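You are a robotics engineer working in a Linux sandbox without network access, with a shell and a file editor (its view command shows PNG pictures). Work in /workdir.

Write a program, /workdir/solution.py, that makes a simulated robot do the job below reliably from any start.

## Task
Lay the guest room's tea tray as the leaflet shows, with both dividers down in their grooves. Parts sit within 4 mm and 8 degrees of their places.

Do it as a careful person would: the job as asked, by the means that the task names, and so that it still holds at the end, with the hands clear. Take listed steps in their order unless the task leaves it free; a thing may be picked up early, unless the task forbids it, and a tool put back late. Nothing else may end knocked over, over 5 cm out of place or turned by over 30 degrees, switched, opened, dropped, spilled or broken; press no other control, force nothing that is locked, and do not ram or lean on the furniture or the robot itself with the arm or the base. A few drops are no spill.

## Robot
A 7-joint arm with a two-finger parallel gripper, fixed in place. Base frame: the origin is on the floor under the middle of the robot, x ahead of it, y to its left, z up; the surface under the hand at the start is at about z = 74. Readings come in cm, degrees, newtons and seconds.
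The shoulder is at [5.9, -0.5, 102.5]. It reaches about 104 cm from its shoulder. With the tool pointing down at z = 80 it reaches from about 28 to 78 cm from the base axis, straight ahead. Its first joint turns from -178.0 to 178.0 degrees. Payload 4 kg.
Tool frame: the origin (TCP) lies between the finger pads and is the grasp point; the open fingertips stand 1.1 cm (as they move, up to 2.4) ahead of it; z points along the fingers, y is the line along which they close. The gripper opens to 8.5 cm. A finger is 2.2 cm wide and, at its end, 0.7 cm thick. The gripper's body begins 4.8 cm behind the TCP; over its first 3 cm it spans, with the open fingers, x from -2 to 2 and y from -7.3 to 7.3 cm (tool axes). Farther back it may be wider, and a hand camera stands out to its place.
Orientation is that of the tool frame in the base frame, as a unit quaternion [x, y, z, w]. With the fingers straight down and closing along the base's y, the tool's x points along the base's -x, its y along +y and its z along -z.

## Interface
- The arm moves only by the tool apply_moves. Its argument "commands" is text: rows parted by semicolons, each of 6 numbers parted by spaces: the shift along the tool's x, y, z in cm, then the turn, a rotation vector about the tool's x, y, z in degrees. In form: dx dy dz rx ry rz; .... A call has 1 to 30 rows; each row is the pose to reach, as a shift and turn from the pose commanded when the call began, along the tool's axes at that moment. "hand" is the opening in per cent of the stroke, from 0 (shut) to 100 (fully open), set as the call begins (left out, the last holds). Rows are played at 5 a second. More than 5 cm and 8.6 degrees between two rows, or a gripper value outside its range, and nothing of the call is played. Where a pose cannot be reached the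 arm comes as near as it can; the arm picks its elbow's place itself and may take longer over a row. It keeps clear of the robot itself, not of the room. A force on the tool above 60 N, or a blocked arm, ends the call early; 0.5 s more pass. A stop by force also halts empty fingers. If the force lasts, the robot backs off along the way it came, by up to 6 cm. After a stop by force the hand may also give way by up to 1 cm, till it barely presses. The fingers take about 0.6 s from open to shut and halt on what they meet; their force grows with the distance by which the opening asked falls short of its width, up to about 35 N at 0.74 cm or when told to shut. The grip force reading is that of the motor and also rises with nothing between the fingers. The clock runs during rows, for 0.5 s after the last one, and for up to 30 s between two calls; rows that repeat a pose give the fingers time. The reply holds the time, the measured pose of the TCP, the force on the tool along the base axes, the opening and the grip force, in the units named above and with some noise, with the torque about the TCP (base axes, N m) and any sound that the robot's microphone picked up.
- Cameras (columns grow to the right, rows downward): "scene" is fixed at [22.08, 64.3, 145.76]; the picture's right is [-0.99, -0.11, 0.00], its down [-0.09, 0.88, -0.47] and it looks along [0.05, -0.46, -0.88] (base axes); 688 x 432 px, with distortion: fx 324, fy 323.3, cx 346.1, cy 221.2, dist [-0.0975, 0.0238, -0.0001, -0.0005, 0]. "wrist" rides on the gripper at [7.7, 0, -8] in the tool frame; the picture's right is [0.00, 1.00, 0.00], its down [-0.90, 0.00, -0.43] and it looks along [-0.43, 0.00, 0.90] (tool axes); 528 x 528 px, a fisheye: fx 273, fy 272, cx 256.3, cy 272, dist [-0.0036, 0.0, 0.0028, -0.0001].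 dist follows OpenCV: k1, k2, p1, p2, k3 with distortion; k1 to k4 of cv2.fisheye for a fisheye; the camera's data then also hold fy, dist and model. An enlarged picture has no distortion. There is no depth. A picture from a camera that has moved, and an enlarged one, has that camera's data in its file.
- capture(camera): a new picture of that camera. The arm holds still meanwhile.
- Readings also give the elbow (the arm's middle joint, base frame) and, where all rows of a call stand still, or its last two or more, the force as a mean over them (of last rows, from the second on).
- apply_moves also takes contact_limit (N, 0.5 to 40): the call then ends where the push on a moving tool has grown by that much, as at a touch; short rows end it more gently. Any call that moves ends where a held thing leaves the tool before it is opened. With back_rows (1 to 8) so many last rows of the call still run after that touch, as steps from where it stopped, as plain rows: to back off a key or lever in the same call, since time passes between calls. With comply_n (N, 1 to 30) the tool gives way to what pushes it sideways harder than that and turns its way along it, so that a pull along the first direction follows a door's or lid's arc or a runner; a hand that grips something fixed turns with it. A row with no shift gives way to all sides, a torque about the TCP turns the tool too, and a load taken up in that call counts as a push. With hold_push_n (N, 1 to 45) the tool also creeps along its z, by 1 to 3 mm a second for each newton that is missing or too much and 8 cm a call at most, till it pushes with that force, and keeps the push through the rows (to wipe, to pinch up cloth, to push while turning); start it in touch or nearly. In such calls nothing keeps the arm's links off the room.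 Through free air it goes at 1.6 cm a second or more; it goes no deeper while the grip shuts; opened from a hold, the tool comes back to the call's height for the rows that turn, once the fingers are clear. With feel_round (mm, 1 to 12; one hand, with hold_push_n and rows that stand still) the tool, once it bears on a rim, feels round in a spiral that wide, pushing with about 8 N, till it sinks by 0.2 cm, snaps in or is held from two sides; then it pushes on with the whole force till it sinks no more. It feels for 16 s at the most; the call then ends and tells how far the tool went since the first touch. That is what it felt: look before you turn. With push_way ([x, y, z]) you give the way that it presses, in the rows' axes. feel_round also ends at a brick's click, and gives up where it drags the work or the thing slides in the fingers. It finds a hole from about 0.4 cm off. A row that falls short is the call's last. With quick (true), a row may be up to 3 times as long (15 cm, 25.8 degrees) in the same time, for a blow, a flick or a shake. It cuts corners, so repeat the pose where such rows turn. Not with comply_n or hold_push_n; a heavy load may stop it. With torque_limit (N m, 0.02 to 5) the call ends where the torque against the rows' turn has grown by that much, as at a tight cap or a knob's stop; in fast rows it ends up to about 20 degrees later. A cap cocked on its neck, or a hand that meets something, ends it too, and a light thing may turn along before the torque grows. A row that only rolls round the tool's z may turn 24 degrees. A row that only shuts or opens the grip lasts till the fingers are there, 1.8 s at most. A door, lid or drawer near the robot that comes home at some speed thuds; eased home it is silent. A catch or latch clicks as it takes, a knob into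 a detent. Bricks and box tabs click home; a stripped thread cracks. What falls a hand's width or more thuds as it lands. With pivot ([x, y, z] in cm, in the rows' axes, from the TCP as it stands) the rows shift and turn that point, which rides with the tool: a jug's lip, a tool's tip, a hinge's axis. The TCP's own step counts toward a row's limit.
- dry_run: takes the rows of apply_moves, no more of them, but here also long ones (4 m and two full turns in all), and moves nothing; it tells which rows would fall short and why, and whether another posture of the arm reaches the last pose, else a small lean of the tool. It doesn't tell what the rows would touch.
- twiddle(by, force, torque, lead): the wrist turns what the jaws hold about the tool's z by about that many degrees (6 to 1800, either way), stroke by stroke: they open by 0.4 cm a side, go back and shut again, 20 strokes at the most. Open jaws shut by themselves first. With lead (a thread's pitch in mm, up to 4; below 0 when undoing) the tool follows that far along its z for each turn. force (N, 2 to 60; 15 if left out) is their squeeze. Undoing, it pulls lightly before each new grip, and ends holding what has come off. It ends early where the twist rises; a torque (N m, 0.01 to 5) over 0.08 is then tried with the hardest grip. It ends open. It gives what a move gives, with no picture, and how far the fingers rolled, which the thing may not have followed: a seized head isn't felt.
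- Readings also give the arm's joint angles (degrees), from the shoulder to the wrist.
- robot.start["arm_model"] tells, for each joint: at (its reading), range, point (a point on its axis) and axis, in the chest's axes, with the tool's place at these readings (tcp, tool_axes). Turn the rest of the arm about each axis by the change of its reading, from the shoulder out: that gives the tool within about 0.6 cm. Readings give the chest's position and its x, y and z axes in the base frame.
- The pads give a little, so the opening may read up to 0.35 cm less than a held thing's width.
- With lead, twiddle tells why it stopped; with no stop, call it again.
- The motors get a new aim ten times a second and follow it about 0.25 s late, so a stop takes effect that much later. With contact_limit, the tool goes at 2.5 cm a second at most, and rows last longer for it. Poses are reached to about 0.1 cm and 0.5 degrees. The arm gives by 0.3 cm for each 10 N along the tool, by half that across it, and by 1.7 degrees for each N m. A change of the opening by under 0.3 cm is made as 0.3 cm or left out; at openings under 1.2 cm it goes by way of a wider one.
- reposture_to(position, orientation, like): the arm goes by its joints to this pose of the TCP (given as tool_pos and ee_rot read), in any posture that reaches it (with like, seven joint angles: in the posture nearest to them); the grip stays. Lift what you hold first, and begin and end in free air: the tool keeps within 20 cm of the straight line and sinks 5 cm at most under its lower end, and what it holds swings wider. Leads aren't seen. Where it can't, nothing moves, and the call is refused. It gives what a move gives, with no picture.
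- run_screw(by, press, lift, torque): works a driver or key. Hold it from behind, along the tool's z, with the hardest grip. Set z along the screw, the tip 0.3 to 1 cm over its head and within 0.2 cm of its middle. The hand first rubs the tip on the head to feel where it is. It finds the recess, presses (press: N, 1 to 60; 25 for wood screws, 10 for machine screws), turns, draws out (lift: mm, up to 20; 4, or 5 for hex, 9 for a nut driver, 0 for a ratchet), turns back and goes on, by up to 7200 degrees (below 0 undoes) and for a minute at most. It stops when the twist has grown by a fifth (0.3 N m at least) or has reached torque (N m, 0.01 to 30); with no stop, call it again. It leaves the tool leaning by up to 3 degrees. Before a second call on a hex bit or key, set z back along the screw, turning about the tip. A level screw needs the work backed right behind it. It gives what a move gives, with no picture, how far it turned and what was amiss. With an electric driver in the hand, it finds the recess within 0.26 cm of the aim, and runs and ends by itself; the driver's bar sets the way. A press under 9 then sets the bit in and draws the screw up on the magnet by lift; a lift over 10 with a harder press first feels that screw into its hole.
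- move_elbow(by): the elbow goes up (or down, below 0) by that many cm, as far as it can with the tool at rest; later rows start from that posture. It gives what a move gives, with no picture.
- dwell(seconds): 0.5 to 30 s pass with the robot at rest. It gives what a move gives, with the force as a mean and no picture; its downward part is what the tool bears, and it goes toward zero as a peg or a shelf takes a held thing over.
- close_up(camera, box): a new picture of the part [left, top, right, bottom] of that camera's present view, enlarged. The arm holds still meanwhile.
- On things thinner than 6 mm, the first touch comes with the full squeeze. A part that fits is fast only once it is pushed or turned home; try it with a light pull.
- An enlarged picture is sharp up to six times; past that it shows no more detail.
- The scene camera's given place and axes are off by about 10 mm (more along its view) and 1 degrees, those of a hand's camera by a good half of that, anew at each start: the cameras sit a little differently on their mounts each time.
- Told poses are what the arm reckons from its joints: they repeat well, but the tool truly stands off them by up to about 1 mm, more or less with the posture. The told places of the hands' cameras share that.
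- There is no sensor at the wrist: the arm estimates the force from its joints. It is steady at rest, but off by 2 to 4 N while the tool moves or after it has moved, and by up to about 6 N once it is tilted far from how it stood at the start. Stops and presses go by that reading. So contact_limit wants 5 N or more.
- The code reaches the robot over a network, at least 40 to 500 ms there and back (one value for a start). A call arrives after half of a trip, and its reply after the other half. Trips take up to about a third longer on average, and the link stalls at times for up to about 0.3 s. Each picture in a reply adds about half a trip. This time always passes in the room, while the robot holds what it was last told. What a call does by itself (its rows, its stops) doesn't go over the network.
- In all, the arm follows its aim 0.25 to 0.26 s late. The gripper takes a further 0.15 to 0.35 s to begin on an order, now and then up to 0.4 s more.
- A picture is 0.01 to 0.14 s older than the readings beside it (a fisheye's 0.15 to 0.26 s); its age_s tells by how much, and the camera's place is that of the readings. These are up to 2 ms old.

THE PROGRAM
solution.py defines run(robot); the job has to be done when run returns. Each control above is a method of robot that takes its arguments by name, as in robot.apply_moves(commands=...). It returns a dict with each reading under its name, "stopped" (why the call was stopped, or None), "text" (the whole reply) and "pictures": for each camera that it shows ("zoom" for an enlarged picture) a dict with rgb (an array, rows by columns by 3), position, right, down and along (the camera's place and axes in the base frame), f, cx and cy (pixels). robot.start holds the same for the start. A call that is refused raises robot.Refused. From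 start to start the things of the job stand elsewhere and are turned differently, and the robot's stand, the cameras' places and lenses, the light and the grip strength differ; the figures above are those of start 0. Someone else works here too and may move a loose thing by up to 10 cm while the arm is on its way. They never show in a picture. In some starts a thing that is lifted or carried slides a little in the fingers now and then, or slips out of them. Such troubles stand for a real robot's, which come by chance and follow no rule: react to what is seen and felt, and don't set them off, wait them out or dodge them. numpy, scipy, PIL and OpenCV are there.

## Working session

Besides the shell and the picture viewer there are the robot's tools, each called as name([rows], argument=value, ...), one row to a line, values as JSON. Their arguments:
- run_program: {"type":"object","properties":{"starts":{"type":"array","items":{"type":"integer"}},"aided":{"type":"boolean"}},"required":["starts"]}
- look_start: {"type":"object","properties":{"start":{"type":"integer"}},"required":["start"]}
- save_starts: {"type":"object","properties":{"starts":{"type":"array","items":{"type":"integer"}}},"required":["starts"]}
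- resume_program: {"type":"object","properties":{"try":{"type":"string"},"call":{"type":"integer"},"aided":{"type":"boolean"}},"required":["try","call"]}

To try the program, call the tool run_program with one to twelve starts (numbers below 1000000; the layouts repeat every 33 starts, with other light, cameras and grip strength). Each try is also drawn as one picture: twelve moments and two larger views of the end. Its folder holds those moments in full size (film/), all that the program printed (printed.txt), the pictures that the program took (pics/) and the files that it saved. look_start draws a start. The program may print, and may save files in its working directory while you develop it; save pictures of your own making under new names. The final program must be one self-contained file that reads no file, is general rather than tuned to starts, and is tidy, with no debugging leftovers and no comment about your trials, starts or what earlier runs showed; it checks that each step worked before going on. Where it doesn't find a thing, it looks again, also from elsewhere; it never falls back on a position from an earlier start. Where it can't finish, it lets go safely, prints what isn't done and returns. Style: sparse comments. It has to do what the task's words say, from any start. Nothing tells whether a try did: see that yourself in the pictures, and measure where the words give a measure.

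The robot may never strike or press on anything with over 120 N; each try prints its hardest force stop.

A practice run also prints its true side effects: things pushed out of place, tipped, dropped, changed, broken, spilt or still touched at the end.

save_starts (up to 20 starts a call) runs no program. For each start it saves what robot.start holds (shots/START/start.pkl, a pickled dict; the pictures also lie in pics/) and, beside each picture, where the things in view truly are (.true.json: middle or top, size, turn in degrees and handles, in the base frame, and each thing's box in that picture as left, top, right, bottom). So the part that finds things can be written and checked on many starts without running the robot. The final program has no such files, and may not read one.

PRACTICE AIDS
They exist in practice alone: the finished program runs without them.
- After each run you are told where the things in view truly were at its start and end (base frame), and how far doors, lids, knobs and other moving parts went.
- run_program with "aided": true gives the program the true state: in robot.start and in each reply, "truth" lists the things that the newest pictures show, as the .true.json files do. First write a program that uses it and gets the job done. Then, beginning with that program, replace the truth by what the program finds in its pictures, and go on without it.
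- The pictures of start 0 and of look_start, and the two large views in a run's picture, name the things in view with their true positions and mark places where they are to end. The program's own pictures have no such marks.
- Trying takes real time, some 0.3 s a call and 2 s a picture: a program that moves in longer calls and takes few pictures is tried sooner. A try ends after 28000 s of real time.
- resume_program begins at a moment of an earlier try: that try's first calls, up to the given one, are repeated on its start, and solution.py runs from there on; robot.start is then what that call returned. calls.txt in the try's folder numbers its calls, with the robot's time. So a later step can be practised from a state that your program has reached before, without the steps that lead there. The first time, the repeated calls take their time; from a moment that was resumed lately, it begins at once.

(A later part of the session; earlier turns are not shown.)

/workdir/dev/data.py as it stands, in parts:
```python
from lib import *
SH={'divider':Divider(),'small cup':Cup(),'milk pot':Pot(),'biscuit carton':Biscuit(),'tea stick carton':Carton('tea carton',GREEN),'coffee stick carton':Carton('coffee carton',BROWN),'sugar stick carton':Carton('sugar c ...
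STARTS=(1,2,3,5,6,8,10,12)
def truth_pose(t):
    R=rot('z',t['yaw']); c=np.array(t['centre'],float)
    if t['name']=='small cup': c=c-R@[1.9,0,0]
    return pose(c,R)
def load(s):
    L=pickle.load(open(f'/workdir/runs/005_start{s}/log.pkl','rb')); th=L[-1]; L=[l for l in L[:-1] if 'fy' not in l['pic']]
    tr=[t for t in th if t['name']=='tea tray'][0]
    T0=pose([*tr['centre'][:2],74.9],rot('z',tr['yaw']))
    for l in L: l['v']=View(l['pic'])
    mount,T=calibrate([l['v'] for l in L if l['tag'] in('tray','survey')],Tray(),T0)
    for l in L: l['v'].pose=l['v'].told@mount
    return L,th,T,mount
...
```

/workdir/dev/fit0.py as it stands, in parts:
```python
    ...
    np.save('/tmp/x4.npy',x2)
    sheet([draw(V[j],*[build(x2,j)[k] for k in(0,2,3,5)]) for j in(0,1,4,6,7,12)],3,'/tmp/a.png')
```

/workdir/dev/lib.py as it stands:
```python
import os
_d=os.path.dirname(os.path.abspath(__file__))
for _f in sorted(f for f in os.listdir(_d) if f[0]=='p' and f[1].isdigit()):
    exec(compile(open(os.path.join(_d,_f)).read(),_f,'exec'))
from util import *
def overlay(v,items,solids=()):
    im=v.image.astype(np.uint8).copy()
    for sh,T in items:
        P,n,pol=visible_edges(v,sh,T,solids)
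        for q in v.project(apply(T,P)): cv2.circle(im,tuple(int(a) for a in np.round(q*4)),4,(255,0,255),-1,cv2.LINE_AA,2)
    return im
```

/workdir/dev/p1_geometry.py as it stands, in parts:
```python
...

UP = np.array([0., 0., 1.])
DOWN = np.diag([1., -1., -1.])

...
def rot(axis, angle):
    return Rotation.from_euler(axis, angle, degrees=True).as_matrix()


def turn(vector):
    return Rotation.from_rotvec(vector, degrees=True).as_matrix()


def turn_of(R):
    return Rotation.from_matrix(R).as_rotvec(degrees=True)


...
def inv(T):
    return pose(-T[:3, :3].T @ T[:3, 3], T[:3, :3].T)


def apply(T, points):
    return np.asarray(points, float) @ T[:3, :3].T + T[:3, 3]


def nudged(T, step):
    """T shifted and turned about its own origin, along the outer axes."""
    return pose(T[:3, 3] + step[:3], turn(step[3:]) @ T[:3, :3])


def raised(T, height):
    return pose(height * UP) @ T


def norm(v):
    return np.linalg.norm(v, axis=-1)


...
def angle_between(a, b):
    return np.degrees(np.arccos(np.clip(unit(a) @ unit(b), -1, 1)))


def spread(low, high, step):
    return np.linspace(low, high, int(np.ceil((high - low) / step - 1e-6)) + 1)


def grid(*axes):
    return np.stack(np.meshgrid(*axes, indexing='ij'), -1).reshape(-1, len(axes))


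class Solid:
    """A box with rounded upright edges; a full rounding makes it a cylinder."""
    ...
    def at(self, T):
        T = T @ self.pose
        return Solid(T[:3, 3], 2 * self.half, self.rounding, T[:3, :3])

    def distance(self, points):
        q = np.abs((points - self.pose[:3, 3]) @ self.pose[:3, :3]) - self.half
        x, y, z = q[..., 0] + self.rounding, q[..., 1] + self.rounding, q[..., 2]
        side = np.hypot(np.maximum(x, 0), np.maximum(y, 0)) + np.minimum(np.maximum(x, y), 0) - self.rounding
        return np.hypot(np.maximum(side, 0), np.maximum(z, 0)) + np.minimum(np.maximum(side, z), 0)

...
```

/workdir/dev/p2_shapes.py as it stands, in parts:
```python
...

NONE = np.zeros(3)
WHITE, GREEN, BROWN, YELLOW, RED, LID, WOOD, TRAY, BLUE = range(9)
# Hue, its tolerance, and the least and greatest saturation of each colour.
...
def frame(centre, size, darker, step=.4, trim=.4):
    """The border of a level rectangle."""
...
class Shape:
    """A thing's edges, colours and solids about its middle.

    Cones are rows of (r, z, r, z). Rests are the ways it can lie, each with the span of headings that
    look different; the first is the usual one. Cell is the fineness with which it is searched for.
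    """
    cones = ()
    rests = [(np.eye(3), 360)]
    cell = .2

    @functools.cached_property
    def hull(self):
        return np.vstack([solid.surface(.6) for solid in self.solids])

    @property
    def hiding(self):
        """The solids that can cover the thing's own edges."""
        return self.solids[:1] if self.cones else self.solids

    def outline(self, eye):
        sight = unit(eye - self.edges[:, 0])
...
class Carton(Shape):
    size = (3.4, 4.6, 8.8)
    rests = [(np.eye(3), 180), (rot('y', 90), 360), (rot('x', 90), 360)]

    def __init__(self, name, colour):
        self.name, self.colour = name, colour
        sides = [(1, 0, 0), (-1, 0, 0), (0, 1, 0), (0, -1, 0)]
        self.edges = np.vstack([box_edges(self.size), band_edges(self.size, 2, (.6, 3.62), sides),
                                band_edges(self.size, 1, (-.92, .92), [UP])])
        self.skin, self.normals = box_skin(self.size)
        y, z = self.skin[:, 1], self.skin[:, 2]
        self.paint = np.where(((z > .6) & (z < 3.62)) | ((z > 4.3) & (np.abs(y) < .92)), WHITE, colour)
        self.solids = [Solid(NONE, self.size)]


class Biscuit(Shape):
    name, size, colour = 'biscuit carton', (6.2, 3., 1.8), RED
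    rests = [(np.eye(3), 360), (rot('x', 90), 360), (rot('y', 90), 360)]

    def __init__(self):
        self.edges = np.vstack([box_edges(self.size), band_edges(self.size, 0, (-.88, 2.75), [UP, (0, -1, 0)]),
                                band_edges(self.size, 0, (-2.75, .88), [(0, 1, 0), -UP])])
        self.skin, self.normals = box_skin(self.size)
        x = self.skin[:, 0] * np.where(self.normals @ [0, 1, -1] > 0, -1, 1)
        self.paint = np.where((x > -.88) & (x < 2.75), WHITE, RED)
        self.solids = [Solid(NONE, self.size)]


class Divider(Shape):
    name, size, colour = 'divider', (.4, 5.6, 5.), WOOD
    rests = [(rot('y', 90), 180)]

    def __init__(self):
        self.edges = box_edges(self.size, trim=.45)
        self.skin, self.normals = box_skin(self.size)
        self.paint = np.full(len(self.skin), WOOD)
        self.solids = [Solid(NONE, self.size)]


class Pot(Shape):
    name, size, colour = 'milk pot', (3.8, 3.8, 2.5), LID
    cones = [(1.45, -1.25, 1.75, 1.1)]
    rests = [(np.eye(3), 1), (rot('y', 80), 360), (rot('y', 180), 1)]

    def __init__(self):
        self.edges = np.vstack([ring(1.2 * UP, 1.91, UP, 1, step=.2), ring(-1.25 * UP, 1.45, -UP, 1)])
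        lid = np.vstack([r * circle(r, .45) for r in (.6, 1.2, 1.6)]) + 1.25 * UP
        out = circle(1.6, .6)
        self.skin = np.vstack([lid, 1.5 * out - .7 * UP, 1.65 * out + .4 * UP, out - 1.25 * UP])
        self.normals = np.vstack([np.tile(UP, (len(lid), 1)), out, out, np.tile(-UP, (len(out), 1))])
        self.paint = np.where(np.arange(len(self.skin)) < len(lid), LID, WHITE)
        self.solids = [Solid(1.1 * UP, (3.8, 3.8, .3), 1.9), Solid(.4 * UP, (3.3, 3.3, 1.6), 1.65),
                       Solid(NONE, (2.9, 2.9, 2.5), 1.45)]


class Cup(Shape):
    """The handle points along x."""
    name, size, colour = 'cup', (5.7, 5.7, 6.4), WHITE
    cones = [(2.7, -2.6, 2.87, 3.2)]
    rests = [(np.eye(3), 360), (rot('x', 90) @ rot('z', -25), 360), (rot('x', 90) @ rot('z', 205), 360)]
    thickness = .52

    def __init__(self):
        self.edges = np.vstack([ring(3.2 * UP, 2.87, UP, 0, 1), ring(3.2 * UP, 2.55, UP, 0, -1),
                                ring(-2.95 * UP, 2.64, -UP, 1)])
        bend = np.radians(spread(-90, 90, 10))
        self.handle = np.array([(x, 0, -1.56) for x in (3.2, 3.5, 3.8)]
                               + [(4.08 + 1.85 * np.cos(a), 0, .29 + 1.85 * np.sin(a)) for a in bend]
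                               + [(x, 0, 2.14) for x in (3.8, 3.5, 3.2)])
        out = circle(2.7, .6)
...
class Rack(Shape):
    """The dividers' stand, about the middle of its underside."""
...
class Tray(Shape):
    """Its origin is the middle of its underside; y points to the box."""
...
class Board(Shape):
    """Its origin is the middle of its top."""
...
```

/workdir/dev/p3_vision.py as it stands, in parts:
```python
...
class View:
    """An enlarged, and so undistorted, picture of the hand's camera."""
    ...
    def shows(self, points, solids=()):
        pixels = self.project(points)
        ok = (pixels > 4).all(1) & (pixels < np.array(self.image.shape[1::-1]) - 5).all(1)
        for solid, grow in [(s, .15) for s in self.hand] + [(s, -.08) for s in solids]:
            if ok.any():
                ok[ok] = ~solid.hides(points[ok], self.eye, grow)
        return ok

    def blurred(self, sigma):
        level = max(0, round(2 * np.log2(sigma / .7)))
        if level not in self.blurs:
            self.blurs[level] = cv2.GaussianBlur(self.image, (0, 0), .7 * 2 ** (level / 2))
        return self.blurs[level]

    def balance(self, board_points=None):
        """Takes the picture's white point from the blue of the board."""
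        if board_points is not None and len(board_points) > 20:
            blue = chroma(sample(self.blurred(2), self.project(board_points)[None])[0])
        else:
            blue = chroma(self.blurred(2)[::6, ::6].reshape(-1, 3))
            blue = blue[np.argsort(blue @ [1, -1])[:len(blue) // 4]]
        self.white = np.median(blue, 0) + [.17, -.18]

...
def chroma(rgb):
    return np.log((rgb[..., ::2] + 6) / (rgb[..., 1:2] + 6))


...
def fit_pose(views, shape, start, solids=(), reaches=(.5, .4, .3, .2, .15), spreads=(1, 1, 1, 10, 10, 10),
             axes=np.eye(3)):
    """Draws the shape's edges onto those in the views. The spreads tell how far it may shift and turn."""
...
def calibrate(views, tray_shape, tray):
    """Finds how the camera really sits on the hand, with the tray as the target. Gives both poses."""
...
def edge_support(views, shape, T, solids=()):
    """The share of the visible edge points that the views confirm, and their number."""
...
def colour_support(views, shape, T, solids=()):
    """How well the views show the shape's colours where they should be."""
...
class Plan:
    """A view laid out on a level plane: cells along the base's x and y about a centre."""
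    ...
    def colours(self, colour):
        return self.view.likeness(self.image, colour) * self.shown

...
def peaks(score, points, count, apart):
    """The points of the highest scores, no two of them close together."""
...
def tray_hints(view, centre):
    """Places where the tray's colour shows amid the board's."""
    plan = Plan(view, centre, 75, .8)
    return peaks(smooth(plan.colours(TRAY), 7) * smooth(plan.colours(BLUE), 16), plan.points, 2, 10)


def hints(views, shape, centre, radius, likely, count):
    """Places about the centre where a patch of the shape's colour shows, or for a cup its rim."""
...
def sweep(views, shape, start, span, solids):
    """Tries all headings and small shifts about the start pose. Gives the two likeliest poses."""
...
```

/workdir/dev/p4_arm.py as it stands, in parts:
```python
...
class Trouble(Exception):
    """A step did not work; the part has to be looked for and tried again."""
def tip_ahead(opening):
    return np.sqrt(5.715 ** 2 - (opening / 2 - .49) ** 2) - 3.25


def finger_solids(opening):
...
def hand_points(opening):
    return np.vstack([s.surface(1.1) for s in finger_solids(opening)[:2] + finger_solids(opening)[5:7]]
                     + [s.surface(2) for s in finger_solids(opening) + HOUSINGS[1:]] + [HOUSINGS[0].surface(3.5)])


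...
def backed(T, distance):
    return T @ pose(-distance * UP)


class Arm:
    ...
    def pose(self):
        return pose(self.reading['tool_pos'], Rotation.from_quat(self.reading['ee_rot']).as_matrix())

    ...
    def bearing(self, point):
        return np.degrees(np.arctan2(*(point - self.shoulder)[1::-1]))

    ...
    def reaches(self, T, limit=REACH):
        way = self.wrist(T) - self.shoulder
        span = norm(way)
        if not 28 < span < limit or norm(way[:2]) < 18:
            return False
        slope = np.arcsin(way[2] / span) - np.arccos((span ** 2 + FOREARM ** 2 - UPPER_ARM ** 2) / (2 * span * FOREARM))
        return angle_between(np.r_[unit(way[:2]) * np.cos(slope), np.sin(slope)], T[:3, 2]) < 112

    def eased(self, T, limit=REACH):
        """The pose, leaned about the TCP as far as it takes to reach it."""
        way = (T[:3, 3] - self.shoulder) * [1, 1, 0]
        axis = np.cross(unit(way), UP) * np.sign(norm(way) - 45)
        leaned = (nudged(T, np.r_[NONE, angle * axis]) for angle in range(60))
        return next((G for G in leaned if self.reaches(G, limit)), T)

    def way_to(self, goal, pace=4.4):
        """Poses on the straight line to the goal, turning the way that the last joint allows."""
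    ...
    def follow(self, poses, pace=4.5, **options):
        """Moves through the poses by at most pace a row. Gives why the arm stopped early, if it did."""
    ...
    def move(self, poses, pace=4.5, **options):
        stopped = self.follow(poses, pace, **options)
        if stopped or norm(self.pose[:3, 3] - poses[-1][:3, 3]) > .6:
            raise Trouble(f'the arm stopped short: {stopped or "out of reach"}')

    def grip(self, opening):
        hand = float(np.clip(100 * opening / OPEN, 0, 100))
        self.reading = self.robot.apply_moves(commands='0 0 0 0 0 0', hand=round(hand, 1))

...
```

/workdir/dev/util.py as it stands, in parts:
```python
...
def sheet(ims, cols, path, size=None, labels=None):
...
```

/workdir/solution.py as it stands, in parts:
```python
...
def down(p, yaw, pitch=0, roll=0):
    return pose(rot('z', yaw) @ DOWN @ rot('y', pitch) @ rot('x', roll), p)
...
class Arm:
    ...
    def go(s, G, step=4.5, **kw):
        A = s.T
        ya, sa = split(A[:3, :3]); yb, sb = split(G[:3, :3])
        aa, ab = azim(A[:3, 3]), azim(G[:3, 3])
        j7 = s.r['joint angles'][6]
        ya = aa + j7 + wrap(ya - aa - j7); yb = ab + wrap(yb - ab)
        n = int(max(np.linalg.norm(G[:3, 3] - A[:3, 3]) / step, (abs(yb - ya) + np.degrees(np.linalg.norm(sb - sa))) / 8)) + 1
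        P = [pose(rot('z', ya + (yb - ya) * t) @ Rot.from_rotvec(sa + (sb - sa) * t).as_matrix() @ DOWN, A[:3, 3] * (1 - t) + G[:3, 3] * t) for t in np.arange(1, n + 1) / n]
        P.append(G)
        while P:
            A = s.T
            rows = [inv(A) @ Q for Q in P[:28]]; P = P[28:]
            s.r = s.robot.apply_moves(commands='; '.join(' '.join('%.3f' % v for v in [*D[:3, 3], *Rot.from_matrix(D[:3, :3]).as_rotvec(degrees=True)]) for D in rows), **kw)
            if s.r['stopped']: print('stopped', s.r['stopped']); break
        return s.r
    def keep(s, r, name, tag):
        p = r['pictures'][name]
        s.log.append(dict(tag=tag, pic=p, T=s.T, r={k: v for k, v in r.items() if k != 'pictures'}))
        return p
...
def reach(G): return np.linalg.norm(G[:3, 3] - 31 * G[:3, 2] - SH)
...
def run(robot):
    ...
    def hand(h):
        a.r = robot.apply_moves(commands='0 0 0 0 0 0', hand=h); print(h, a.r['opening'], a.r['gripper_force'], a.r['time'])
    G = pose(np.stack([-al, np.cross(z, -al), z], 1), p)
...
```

```bash
cd /workdir; python3 - <<'E'
s=open('/workdir/dev/p3_vision.py').read()
s=s.replace('''            blue = chroma(self.blurred(2)[::6, ::6].reshape(-1, 3))
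            blue = blue[np.argsort(blue @ [1, -1])[:len(blue) // 4]]
''','''            rgb = self.blurred(2)[::5, ::5].reshape(-1, 3)
            blue = chroma(rgb[rgb.mean(1) >= min(60, rgb.mean())])
            warmth = blue @ [1, -1]
            blue = blue[warmth < np.percentile(warmth, 1) + .25]
''')
open('/workdir/dev/p3_vision.py','w').write(s)
E
cat > /tmp/t2.py <<'E'
import sys,time; sys.path.insert(0,'/workdir/dev')
from data import *
ims=[]
for s in STARTS:
    L,th,T,m=load(s)
    print('start',s,end=' ')
    v=View(L[0]['pic'],[x.at(L[0]['T']) for x in finger_solids(8.5)]); v.balance(); tr=Tray(); t0=time.time()
    for h in tray_hints(v,np.array([35,30,74.9])):
        sc,P=sweep([v],tr,pose([*h[:2],74.9]),360,[])[0]
        P=fit_pose([v],tr,P,reaches=(1.5,1.2,1,.7,.5,.4),spreads=(2,2,2,1,1,5))
        print('   tray %.2f'%sc,(P[:3,3]-T[:3,3]).round(1),turn_of(P[:3,:3])[2].round(),'%.2f %d'%edge_support([v],tr,P),end=';')
    print(' t %.1f'%(time.time()-t0))
    p=Plan(v,np.array([35,30,74.9]),75,.8)
    ims+=[p.image,np.dstack([p.colours(TRAY),0*p.shown,p.colours(BLUE)])*255]
sheet(ims,8,'/tmp/a.png',220)
E
python3 /tmp/t2.py
```

```text
start 1    tray 0.73 [ 0.2 -0.3 -0.1] -46.0 0.75 595;   tray 0.69 [ 0.2 -0.3 -0.1] -46.0 0.75 595; t 0.4
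start 2    tray 0.78 [-0.2 -0.3 -0.3] -45.0 0.71 601;   tray 0.73 [-0.2 -0.3 -0.3] -45.0 0.71 601; t 0.4
start 3    tray 0.73 [-0.1 -0.8 -0.4] -45.0 0.69 538;   tray 0.75 [-0.1 -0.8 -0.4] -45.0 0.69 538; t 0.4
start 5    tray 0.75 [ 0.   0.3 -0.2] -45.0 0.61 601;   tray 0.71 [ 0.   0.3 -0.2] -45.0 0.61 601; t 0.4
start 6    tray 0.58 [ 0.3 -0.4 -2.7] -45.0 0.65 528;   tray 0.62 [ 0.2 -0.4 -2.7] -45.0 0.64 528; t 0.4
start 8    tray 0.56 [ 0.1 -0.4 -0.1] -45.0 0.76 381;   tray 0.65 [ 0.  -0.4 -0.1] -45.0 0.76 381; t 0.4
start 10    tray 0.74 [-0.4 -0.1 -0. ] -45.0 0.72 567;   tray 0.77 [-0.4 -0.1 -0. ] -45.0 0.72 567; t 0.4
start 12    tray 0.77 [-0.2 -0.5 -0.1] -44.0 0.70 597;   tray 0.77 [-0.2 -0.5 -0. ] -44.0 0.70 597; t 0.4
```

View /tmp/a.png

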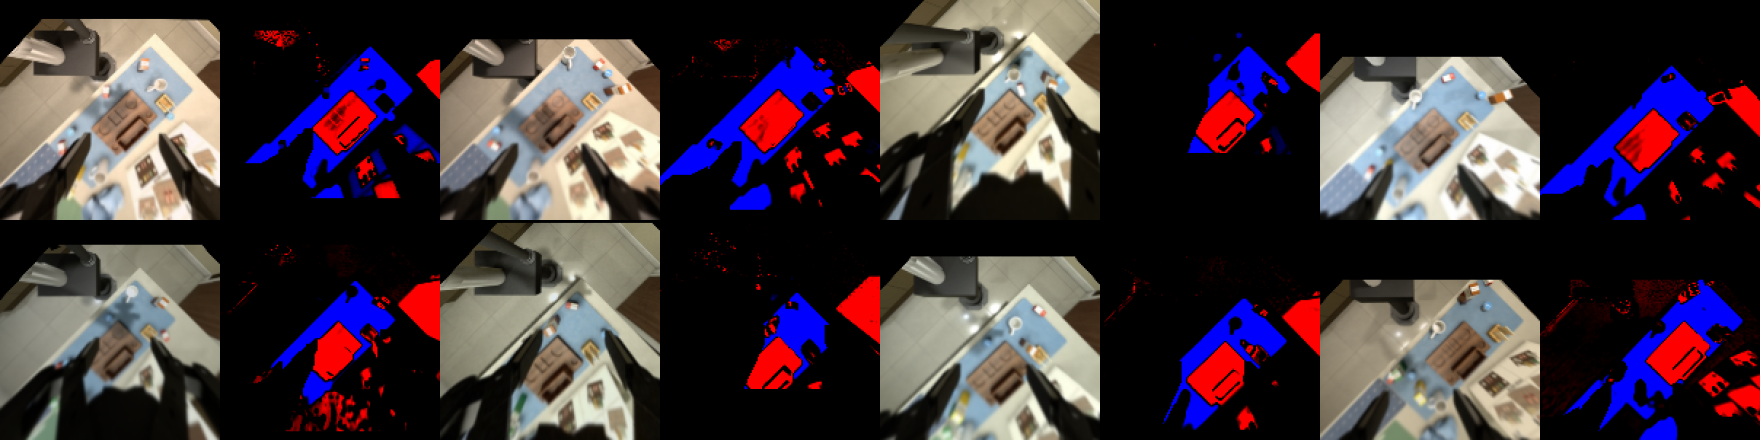

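```bash
cd /workdir; python3 - <<'E'
s=open('/workdir/dev/p2_shapes.py').read()
s=s.replace('''    Cones are rows of (r, z, r, z). Rests are the ways it can lie, each with the span of headings that
    look different; the first is the usual one. Cell is the fineness with which it is searched for.
    """
    cones = ()
    rests = [(np.eye(3), 360)]
    cell = .2
''','''    Cones are rows of (r, z, r, z). Rests are the ways it can lie, each with the span of headings that
    look different; the first is the usual one. Alike are the turns that leave it the same. Holds are rows
    of (closing axis, width, the point between the pads, how far the fingertips pass it, cost). Rise is
    how far it has to move straight up to come free. Cell is the fineness with which it is searched for.
    """
    cones = ()
    rests = [(np.eye(3), 360)]
    alike = [np.eye(3), rot('z', 180)]
    rise, cell = 2., .2
''')
s=s.replace('''    rests = [(np.eye(3), 180), (rot('y', 90), 360), (rot('x', 90), 360)]
''','''    rests = [(np.eye(3), 180), (rot('y', 90), 360), (rot('x', 90), 360), (rot('x', 180), 180)]
    holds = [(axis, width, z * UP, 1.3, cost + extra) for axis, width, cost in ((ACROSS, 4.6, 0), (ALONG, 3.4, 5))
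             for z, extra in ((2.7, 0), (0, 10), (-2.7, 20))]
    rise = 5.
''')
s=s.replace('''    rests = [(np.eye(3), 360), (rot('x', 90), 360), (rot('y', 90), 360)]
''','''    rests = [(np.eye(3), 360), (rot('x', 90), 360), (rot('y', 90), 360)]
    alike = Shape.alike + [rot('x', 180), rot('y', 180)]
    holds = [(axis, width, NONE, bite, cost + extra) for axis, width, cost in ((ACROSS, 3., 0), (ALONG, 6.2, 5), (UP, 1.8, 10))
             for bite, extra in ((.6, 0), (.25, 2), (-.1, 25))]
''')
s=s.replace('''    rests = [(rot('y', 90), 180)]
''','''    rests = [(rot('y', 90), 180)]
    alike = Biscuit.alike
    holds = [(ACROSS, 5.6, 1.9 * UP, .6, 0), (ACROSS, 5.6, -1.9 * UP, .6, 0),
             (ALONG, .4, 1.8 * UP, .9, 40), (ALONG, .4, -1.8 * UP, .9, 40)]
    rise = 5.
''')
s=s.replace('''    rests = [(np.eye(3), 1), (rot('y', 80), 360), (rot('y', 180), 1)]
''','''    rests = [(np.eye(3), 1), (rot('y', 80), 360), (rot('y', 180), 1)]
    alike = [rot('z', a) for a in range(0, 360, 15)]
    holds = [(rot('z', a) @ ALONG, 3.8, 1.1 * UP, bite, cost) for a in range(0, 180, 15) for bite, cost in ((1.3, 0), (.6, 15))]
''')
s=s.replace('''    thickness = .52
''','''    alike = [np.eye(3)]
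    holds = [(rot('z', a) @ ACROSS, 5.7, 2.2 * UP, 1.6, abs(a) / 4) for a in range(-60, 61, 15)]
    thickness = .52
''')
s=s.replace("NONE = np.zeros(3)\n","")
open('/workdir/dev/p2_shapes.py','w').write(s)
s=open('/workdir/dev/p1_geometry.py').read()
s=s.replace("UP = np.array([0., 0., 1.])\n","ALONG, ACROSS, UP = np.eye(3)\nNONE = np.zeros(3)\n")
s+='''

def placed(solids, T):
    return [solid.at(T) for solid in solids]


def clearance(points, solids):
    return min((solid.distance(points).min() for solid in solids), default=99.)


def near(solids, point, radius):
    return [solid for solid in solids if solid.distance(point) < radius]
'''
open('/workdir/dev/p1_geometry.py','w').write(s)
E
cat > dev/p5_room.py <<'E'


# ---------------------------------------------------------------- what is known of the room

TABLE = 74.
TOP = TABLE + Board.size[2]
TRAY_SHAPE, BOARD, RACK, DIVIDER, POT, BISCUIT, CUP = Tray(), Board(), Rack(), Divider(), Pot(), Biscuit(), Cup()
TEA, COFFEE, SUGAR = Carton('tea carton', GREEN), Carton('coffee carton', BROWN), Carton('sugar carton', YELLOW)


def resting(shape, R, point, floor):
    return pose([*point[:2], floor - (shape.hull @ R[2]).min()], R)


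def offset(shape, T, goal):
    """How far a thing is from a goal: the shift and the least turn."""
    turns = [norm(turn_of(T[:3, :3] @ R @ goal[:3, :3].T)) for R in shape.alike]
    return norm(T[:3, 3] - goal[:3, 3]), angle_between(T[:3, 2], goal[:3, 2]) if shape is POT else min(turns)


class Slot:
    """A part's place in the tray's frame. Depth is how far it sinks below the rim around it."""

    def __init__(self, name, shape, x, y, floor, rim, heading=0):
        self.name, self.shape, self.depth = name, shape, rim - floor
        self.pose = resting(shape, rot('z', heading), (x, y), floor)


# In the leaflet's order.
SLOTS = [Slot('left divider', DIVIDER, -2.6, 5.8, 1.5, 5), Slot('right divider', DIVIDER, 2.6, 5.8, 1.5, 5),
         Slot('tea carton', TEA, -5.2, 5.8, 1.5, 6.5), Slot('coffee carton', COFFEE, 0, 5.8, 1.5, 6.5),
         Slot('sugar carton', SUGAR, 5.2, 5.8, 1.5, 6.5),
         Slot('left milk pot', POT, -12.4, 5.8, .8, 1.5), Slot('right milk pot', POT, 12.4, 5.8, .8, 1.5),
         Slot('left biscuit carton', BISCUIT, -2.4, -5, 1.1, 1.5, 90),
         Slot('right biscuit carton', BISCUIT, 2.4, -5, 1.1, 1.5, 90),
         Slot('left cup', CUP, -9.8, -4.8, 1.1, 1.5, 180), Slot('right cup', CUP, 9.8, -4.8, 1.1, 1.5)]


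class Part:
    """Its pose is None while it is held or lost; it was last seen at last_seen."""

    def __init__(self, shape):
        self.shape, self.pose, self.last_seen, self.slot = shape, None, None, None

    def lose(self, point=None):
        self.last_seen = self.pose[:3, 3] if point is None else point
        self.pose = self.slot = None


class Room:
    def __init__(self):
        self.tray = self.board = self.rack = None
        self.parts = [Part(slot.shape) for slot in SLOTS]

    def floors(self):
        floors = [Solid((0, 0, TABLE - 5), (400, 400, 10))]
        for shape, T in ((BOARD, self.board), (TRAY_SHAPE, self.tray), (RACK, self.rack)):
            floors += placed(shape.solids[:1], T) if T is not None else []
        return floors

    def part_solids(self, but=None):
        return [s for p in self.parts if p is not but and p.pose is not None for s in placed(p.shape.solids, p.pose)]

    def things(self, but=None):
        """What stands up from the floors. The space behind the board is left to the leaflet."""
        if self.board is None:
            return []
        leaflet = Solid((-4, 0, 0), (50, 10, 32)).at(pose((0, 31, 10.5), rot('x', -30)))
        return placed(TRAY_SHAPE.solids[1:], self.tray) + [leaflet.at(self.board)] + self.part_solids(but)

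    def hiding(self, point, but=None):
        return near(self.floors()[2:] + placed(TRAY_SHAPE.solids[1:], self.tray) + self.part_solids(but), point, 13)

    def floor_at(self, point):
        tops = [(s.pose[2, 3] + s.half[2], s) for s in self.floors()]
        return max(top for top, s in tops if s.distance(np.array([*point[:2], top])) < .01)

    def goal(self, slot):
        return self.tray @ slot.pose

    def seats(self):
        """Where a divider can stand."""
        rack = [self.rack @ pose((x, 0, 3.1)) for x in (-1.8, 1.8)] if self.rack is not None else []
        return rack + [self.goal(slot) for slot in SLOTS if slot.shape is DIVIDER]

    def missing(self):
        return [slot for slot in SLOTS if all(part.slot is not slot for part in self.parts)]

    def free_spots(self, shoulder, but):
        """The emptiest places on the board that are easy to reach."""
        spots = apply(self.board, grid(spread(-33, 33, 2), spread(-11, 11, 2), [1.]))
        room = np.min([solid.distance(spots) for solid in self.floors()[2:] + self.things(but)], 0)
        score = np.minimum(room, 11) - .12 * np.abs(norm((spots - shoulder)[:, :2]) - 52)
        return peaks(np.where(room > 5, score + 10, 0), spots, 2, 20)


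class Eyes:
    """Finds the tray and the parts with the hand's camera, and keeps the room up to date."""

    def __init__(self, arm, room, planner):
        self.arm, self.room, self.planner = arm, room, planner

    def view(self, centre, side, height, radius, ahead=1., lean=0):
        """Looks at a point from above, with the camera turned by side from straight outward."""
        for lean in range(lean, 50, 4):
            R = rot('z', self.arm.bearing(centre)) @ rot('y', -lean) @ rot('z', side) @ DOWN
            goal = pose(centre - R @ [ahead, 0, height], R)
            if self.arm.reaches(goal, REACH - 2):
                break
        self.arm.move(self.planner.route(goal))
        return self.look(centre, radius)

    def look(self, centre, radius):
        view = self.arm.look(centre, radius)
        if self.room.board is None:
            view.balance()
        else:
            points = apply(self.room.board, grid(spread(-38, 38, 1.5), spread(-16, 16, 1.5), [0.]))
            view.balance(points[view.shows(points, self.room.floors()[2:] + self.room.things())])
        return view

    def sides(self):
        """Two sides to look from, the nearer first."""
        first = 90 if self.arm.reading['joint angles'][6] > 0 else -90
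        return first, -first

    def spot_tray(self, view, centre):
        for hint in tray_hints(view, centre):
            start = sweep([view], TRAY_SHAPE, pose(hint), 360, [])[0][1]
            T = fit_pose([view], TRAY_SHAPE, start, (), (1.5, 1.2, 1, .7, .5, .4), (2, 2, 2, .1, .1, 5))
            if edge_support([view], TRAY_SHAPE, T)[0] > .45:
                return pose([*T[:2, 3], TOP], rot('z', turn_of(T[:3, :3])[2]))
        return None

    def tray_guesses(self):
        here = self.arm.pose[:3, 3] * [1, 1, 0] + TOP * UP
        yield self.spot_tray(self.look(apply(self.arm.pose, (4, 0, 30)), 45), here)
        for swing in (0, 30, -30, 60, -60, 90, -90):
            centre = self.arm.shoulder * [1, 1, 0] + rot('z', self.arm.bearing(here) + swing) @ [52, 0, TOP]
            yield self.spot_tray(self.view(centre, 90, 36, 36, 6), centre)

    def set_up(self):
        """Finds the tray, calibrates the camera on it, and finds the board, the rack and the parts."""
        room = self.room
        for guess in self.tray_guesses():
            if guess is None:
                continue
            views = [self.view(apply(guess, UP), side, height, 15, ahead, lean) for side, height, ahead, lean
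                     in ((135, 24, 5, 0), (45, 15, 3, 0), (0, 24, 5, 20), (-45, 20, 7, 0), (-135, 16, 4, 0))]
            mount, tray = calibrate(views, TRAY_SHAPE, guess)
            if edge_support(views, TRAY_SHAPE, tray)[0] > .5:
                break
        else:
            raise Trouble('the tray was not found')
        self.arm.mount, room.tray, room.board = mount, tray, tray @ pose((0, -2.5, 0))
        views = self.overview(-90)
        room.board = fit_pose(views, BOARD, room.board, room.floors()[2:], (3, 2, 1.2, .7, .4), (3, 3, .01, .01, .01, 3))
        self.search_all(views)

    def overview(self, side):
        centres = list(apply(self.room.board, [(x, 0, 2) for x in (-31, 0, 31)]))
        if norm(centres[0] - self.arm.pose[:3, 3]) > norm(centres[2] - self.arm.pose[:3, 3]):
            centres.reverse()
        return [self.view(centre, side, 27, 22, 2) for centre in centres]

    def lost(self):
        return [part for part in self.room.parts if part.pose is None]

    def search_all(self, views):
        """Searches the whole board, from more sides while something is missing."""
        centre = self.room.board[:3, 3]
        for side in (None, 90, 0):
            if side is not None:
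                views = views + self.overview(side)
            if self.room.rack is None:
                self.room.rack = self.search(RACK, views, centre, 45)
            for part in self.lost():
                part.pose = self.search(part.shape, views, centre, 54)
            if not self.lost():
                break

    def find_lost(self):
        """Looks for lost parts where they were last seen, then everywhere."""
        for part in self.lost():
            views = []
            for side in self.sides() if part.last_seen is not None else ():
                if part.pose is None:
                    centre = np.array([*part.last_seen[:2], TOP])
                    views.append(self.view(centre + 2 * UP, side, 22, 18))
                    part.pose = self.search(part.shape, views, centre, 18)
        if self.lost():
            views = self.overview(-90)
            self.follow_tray(views)
            self.search_all(views)

    def likely(self, points):
        """How likely a part that is looked for lies at each point."""
        points = points * [1, 1, 0] + (TOP + .5) * UP
        floors = self.room.floors()
        weight = np.clip(1 - floors[1].distance(points) / 20, 0, 1)
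        for solid in floors[2:]:
            weight *= np.where(solid.distance(points) < 1.5, .5, 1)
        for solid in self.room.part_solids():
            weight *= solid.distance(points * [1, 1, 0] + solid.pose[2, 3] * UP) > .5
        return weight

    def search(self, shape, views, centre, radius):
        """The pose of a thing of this shape that is not yet accounted for, or None."""
        room, best, found = self.room, .8, None
        for seat in room.seats() if shape is DIVIDER else ():
            if clearance(seat[None, :3, 3], room.part_solids()) > 0:
                hiding = room.hiding(seat[:3, 3])
                T = fit_pose(views, shape, seat, hiding, (.4, .3, .2, .15), (.2, .2, .5, 2, 2, 2))
                if edge_support(views, shape, T, hiding)[0] > .5 and colour_support(views, shape, T, hiding) > .15:
                    return T
        places = hints(views, shape, centre, radius, self.likely, 6)
        for (R, span), hint in itertools.product(shape.rests, places):
            start, hiding = resting(shape, R, hint, room.floor_at(hint)), room.hiding(hint)
            showing = [view for view in views if view.shows(start[None, :3, 3])[0]]
            for _, T in sweep(showing, shape, start, span, hiding) if showing else ():
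                T = self.settle(shape, showing, resting(shape, T[:3, :3], T[:3, 3], room.floor_at(T[:3, 3])), hiding)
                edges, colours = edge_support(showing, shape, T, hiding)[0], colour_support(showing, shape, T, hiding)
                score = edges + .5 * min(colours, .7)
                if score > best and colours > .25 and clearance(T[None, :3, 3], room.part_solids()) > .5:
                    best, found = score, T
            if best > 1.08:
                break
        return found

    def settle(self, shape, views, start, hiding):
        """Fits a thing that lies about; where it lies level, it is set exactly so."""
        T = fit_pose(views, shape, start, hiding, (.6, .5, .4, .3, .2, .15), (1, 1, .4, 7, 7, 10))
        for R, _ in shape.rests + [(np.eye(3), 0)]:
            for alike in shape.alike:
                up = T[:3, :3] @ alike @ R[2]
                if angle_between(up, UP) < 4:
                    level = nudged(T, np.r_[NONE, np.degrees(np.cross(up, UP))])
                    floor = resting(shape, level[:3, :3], T[:3, 3], self.room.floor_at(T[:3, 3]))
                    if abs(floor[2, 3] - T[2, 3]) < .3 and floor[2, 3] < TOP + 1 + (T[2, 3] - (apply(T, shape.hull))[:, 2].min()):
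                        return fit_pose(views, shape, floor, hiding, (.2, .15), (1, 1, .01, .01, .01, 10))
        return T

    def refit(self, part, views):
        """Renews a part's pose from views that show it. It is lost where they do not confirm it."""
        hiding = self.room.hiding(part.pose[:3, 3], part)
        T = self.settle(part.shape, views, part.pose, hiding)
        if edge_support(views[-1:], part.shape, T, hiding)[0] < .45:
            part.lose()
        else:
            part.pose = T
        return part.pose is not None

    def check_loose(self, view):
        """Makes sure that the loose parts in a view still lie where they were."""
        for part in self.room.parts:
            if part.pose is not None and part.slot is None:
                points = apply(part.pose, part.shape.hull)
                if view.shows(points, self.room.hiding(part.pose[:3, 3], part)).mean() > .75:
                    self.refit(part, [view])

    def tray_in(self, views, hiding=(), reaches=(.4, .3, .2, .15)):
        """The tray's pose as these views show it, or None where they show that it is not there."""
        hiding = self.room.part_solids() + list(hiding)
        T = fit_pose(views, TRAY_SHAPE, self.room.tray, hiding, reaches, (.3, .3, .01, .01, .01, .4))
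        support, count = edge_support(views, TRAY_SHAPE, T, hiding)
        return self.room.tray if count < 25 else T if support > .35 else None

    def follow_tray(self, views):
        """Renews the tray's pose; where it was moved, the parts on it went along."""
        room = self.room
        tray = self.tray_in(views)
        for side in self.sides():
            if tray is None:
                view = self.view(apply(room.tray, UP), side, 30, 28, 3)
                tray = self.spot_tray(view, room.tray[:3, 3])
        if tray is None:
            raise Trouble('the tray was not found again')
        for part in room.parts:
            if part.slot is not None:
                part.pose = tray @ inv(room.tray) @ part.pose
        room.tray = tray

    def inspect(self, part, slot, views):
        """Measures a part against its slot, and counts it as laid where it sits well."""
        room = self.room
        hiding = room.hiding(part.pose[:3, 3], part)
        T = fit_pose(views, part.shape, part.pose, hiding, (.5, .4, .3, .2, .15, .1), (.5, .5, .5, 7, 7, 7))
        if edge_support(views, part.shape, T, hiding)[0] < .45:
            return part.lose()
        part.pose = T
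        tray = self.tray_in(views)
        shift, angle = offset(part.shape, T, (room.tray if tray is None else tray) @ slot.pose)
        part.slot = slot if shift < .27 and angle < 4.5 else None
E
cat > dev/p6_plan.py <<'E'


# ---------------------------------------------------------------- planning grasps and routes

GAP, TIGHT_GAP = .9, .45
STEEPEST = 62


class Grasp:
    """The tool's pose in a part's frame."""

    def __init__(self, shape, T, width, cost=0):
        self.shape, self.pose, self.width, self.cost = shape, T, width, cost

    def opening(self, gap):
        return round(min(self.width + 2 * gap, OPEN), 1)

    @functools.cached_property
    def fits(self):
        return clearance(apply(self.pose, hand_points(self.opening(TIGHT_GAP))), self.shape.solids) > .25


@functools.lru_cache(None)
def grasps(shape):
    found = []
    for axis, width, point, bite, cost in shape.holds:
        first = -UP if abs(axis[2]) < .5 else ALONG
        for angle, y in itertools.product(np.arange(0, 360, 7.5), (axis, -axis)):
            z = turn(axis * angle) @ first
            T = pose(point - z * (tip_ahead(width) - bite), np.stack([np.cross(y, z), y, z], 1))
            found.append(Grasp(shape, T, width, cost))
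    return found


class Planner:
    def __init__(self, arm, room):
        self.arm, self.room = arm, room

    def cost_at(self, T, grasp, gap, floors, things):
        """How awkward it is to take or leave a part with the tool at this pose; inf where it cannot be done."""
        arm, twist = self.arm, abs(self.arm.twist(T))
        if twist > 150 or not (arm.reaches(T) and arm.reaches(raised(T, grasp.shape.rise + 1))):
            return np.inf
        if clearance(apply(T, hand_points(grasp.width)), floors) < .12:
            return np.inf
        points = hand_points(grasp.opening(gap))
        room = clearance(np.vstack([apply(backed(T, back), points) for back in (0, 4, 8)]), things)
        if room < .25 or clearance(apply(T, points), floors) < .12:
            return np.inf
        return 40 * max(1.2 - room, 0) + .2 * max(twist - 100, 0)

    def transfer(self, part, start, goals, options=None):
        """The easiest way to bring a part from a pose to one of the goals: cost, grasp, gap at the start, goal."""
        options = options or grasps(part.shape)
        floors, things = self.room.floors(), self.room.things(part)
        ways = np.array([grasp.pose[:3, 2] for grasp in options])
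        leans = np.array([np.degrees(np.arccos(np.clip(-ways @ T[2, :3], -1, 1))) for T in [start] + goals])
        costs = np.where(leans > STEEPEST, np.inf, .5 * leans + .01 * leans ** 2)
        costs = costs[0] + costs[1:] + [grasp.cost for grasp in options]

        @functools.lru_cache(None)
        def taking(k):
            T, around = start @ options[k].pose, near(things, start[:3, 3], 35)
            return min((self.cost_at(T, options[k], GAP, floors, around), GAP),
                       (self.cost_at(T, options[k], TIGHT_GAP, floors, around) + 12, TIGHT_GAP))

        best = np.inf, None, None, None
        for g, k in zip(*np.unravel_index(costs.argsort(None), costs.shape)):
            if costs[g, k] >= best[0]:
                break
            grasp, T = options[k], goals[g] @ options[k].pose
            swing = .04 * abs(self.arm.twist(T) - self.arm.twist(start @ grasp.pose))
            cost = costs[g, k] + swing + taking(k)[0]
            if cost < best[0] and grasp.fits:
                cost += self.cost_at(T, grasp, TIGHT_GAP, floors, near(things, T[:3, 3], 35))
                if cost < best[0]:
                    best = cost, grasp, taking(k)[1], goals[g]
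        return best

    def into(self, part, start, slot):
        return self.transfer(part, start, [self.room.goal(slot) @ pose(R=R) for R in part.shape.alike])

    def stopover(self, part, slot):
        """A transfer to a free spot from where the part is easier to lay."""
        shape, best = part.shape, (np.inf, None, None, None)
        for spot, (R, _) in itertools.product(self.room.free_spots(self.arm.shoulder, part), shape.rests):
            for heading in range(0, 360, 30):
                T = resting(shape, rot('z', heading) @ R, spot, TOP)
                cost, *way = self.transfer(part, part.pose, [T @ pose(R=alike) for alike in shape.alike])
                if cost < best[0]:
                    tilt = min(angle_between(T[:3, :3] @ alike[:, 2], UP) for alike in shape.alike)
                    cost += min(self.into(part, T, slot)[0], 300 + 2 * tilt)
                    best = min(best, (cost, *way), key=lambda plan: plan[0])
        return best

    def route(self, goal, load=None):
        """Poses that lead to the goal: a load goes low over what is known, the empty hand over everything."""
        arm = self.arm
        points, solids = hand_points(round(arm.opening, 1)), self.room.floors() + self.room.things()
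        if load is None:
            solids = [Solid(TOP * UP, (400, 400, 18.6))] + [s for s in solids if s.pose[2, 3] + s.half[2] > TOP + 9]
        else:
            points = np.vstack([points, load])
        poses = [arm.pose] + arm.way_to(goal, 4.4 if load is None else 2.2)

        def height(T):
            around = near(solids, T[:3, 3], 25)
            lifts = (lift for lift in np.arange(0, 20, .5)
                     if clearance(apply(arm.eased(raised(T, lift)), points), around) > .95)
            return T[2, 3] + next(lifts, 20)

        heights = np.array([height(T) for T in poses])
        apart = np.abs(np.subtract.outer(range(len(poses)), range(len(poses))))
        heights = (heights - (1.5 if load is not None else 3.) * np.maximum(apart - 1, 0)).max(1)
        heights = np.where([load is None and T[2, 3] > TOP + 15 for T in poses], [T[2, 3] for T in poses], heights)
        free = min(heights[0] - poses[0][2, 3], 6)
        return ([raised(poses[0], free)] * int(free > .1 and arm.reaches(raised(poses[0], free)))
                + [arm.eased(raised(T, z - T[2, 3])) for T, z in zip(poses, heights)] + [goal])
E
cat > dev/p7_task.py <<'E'


# ---------------------------------------------------------------- the job

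SQUEEZE = .25
HOVER = 1.1
TRIES = 7


class Hands:
    """Picks parts up and sets them down. While one is held, in_hand is its pose in the tool's frame."""

    def __init__(self, arm, room, planner, eyes):
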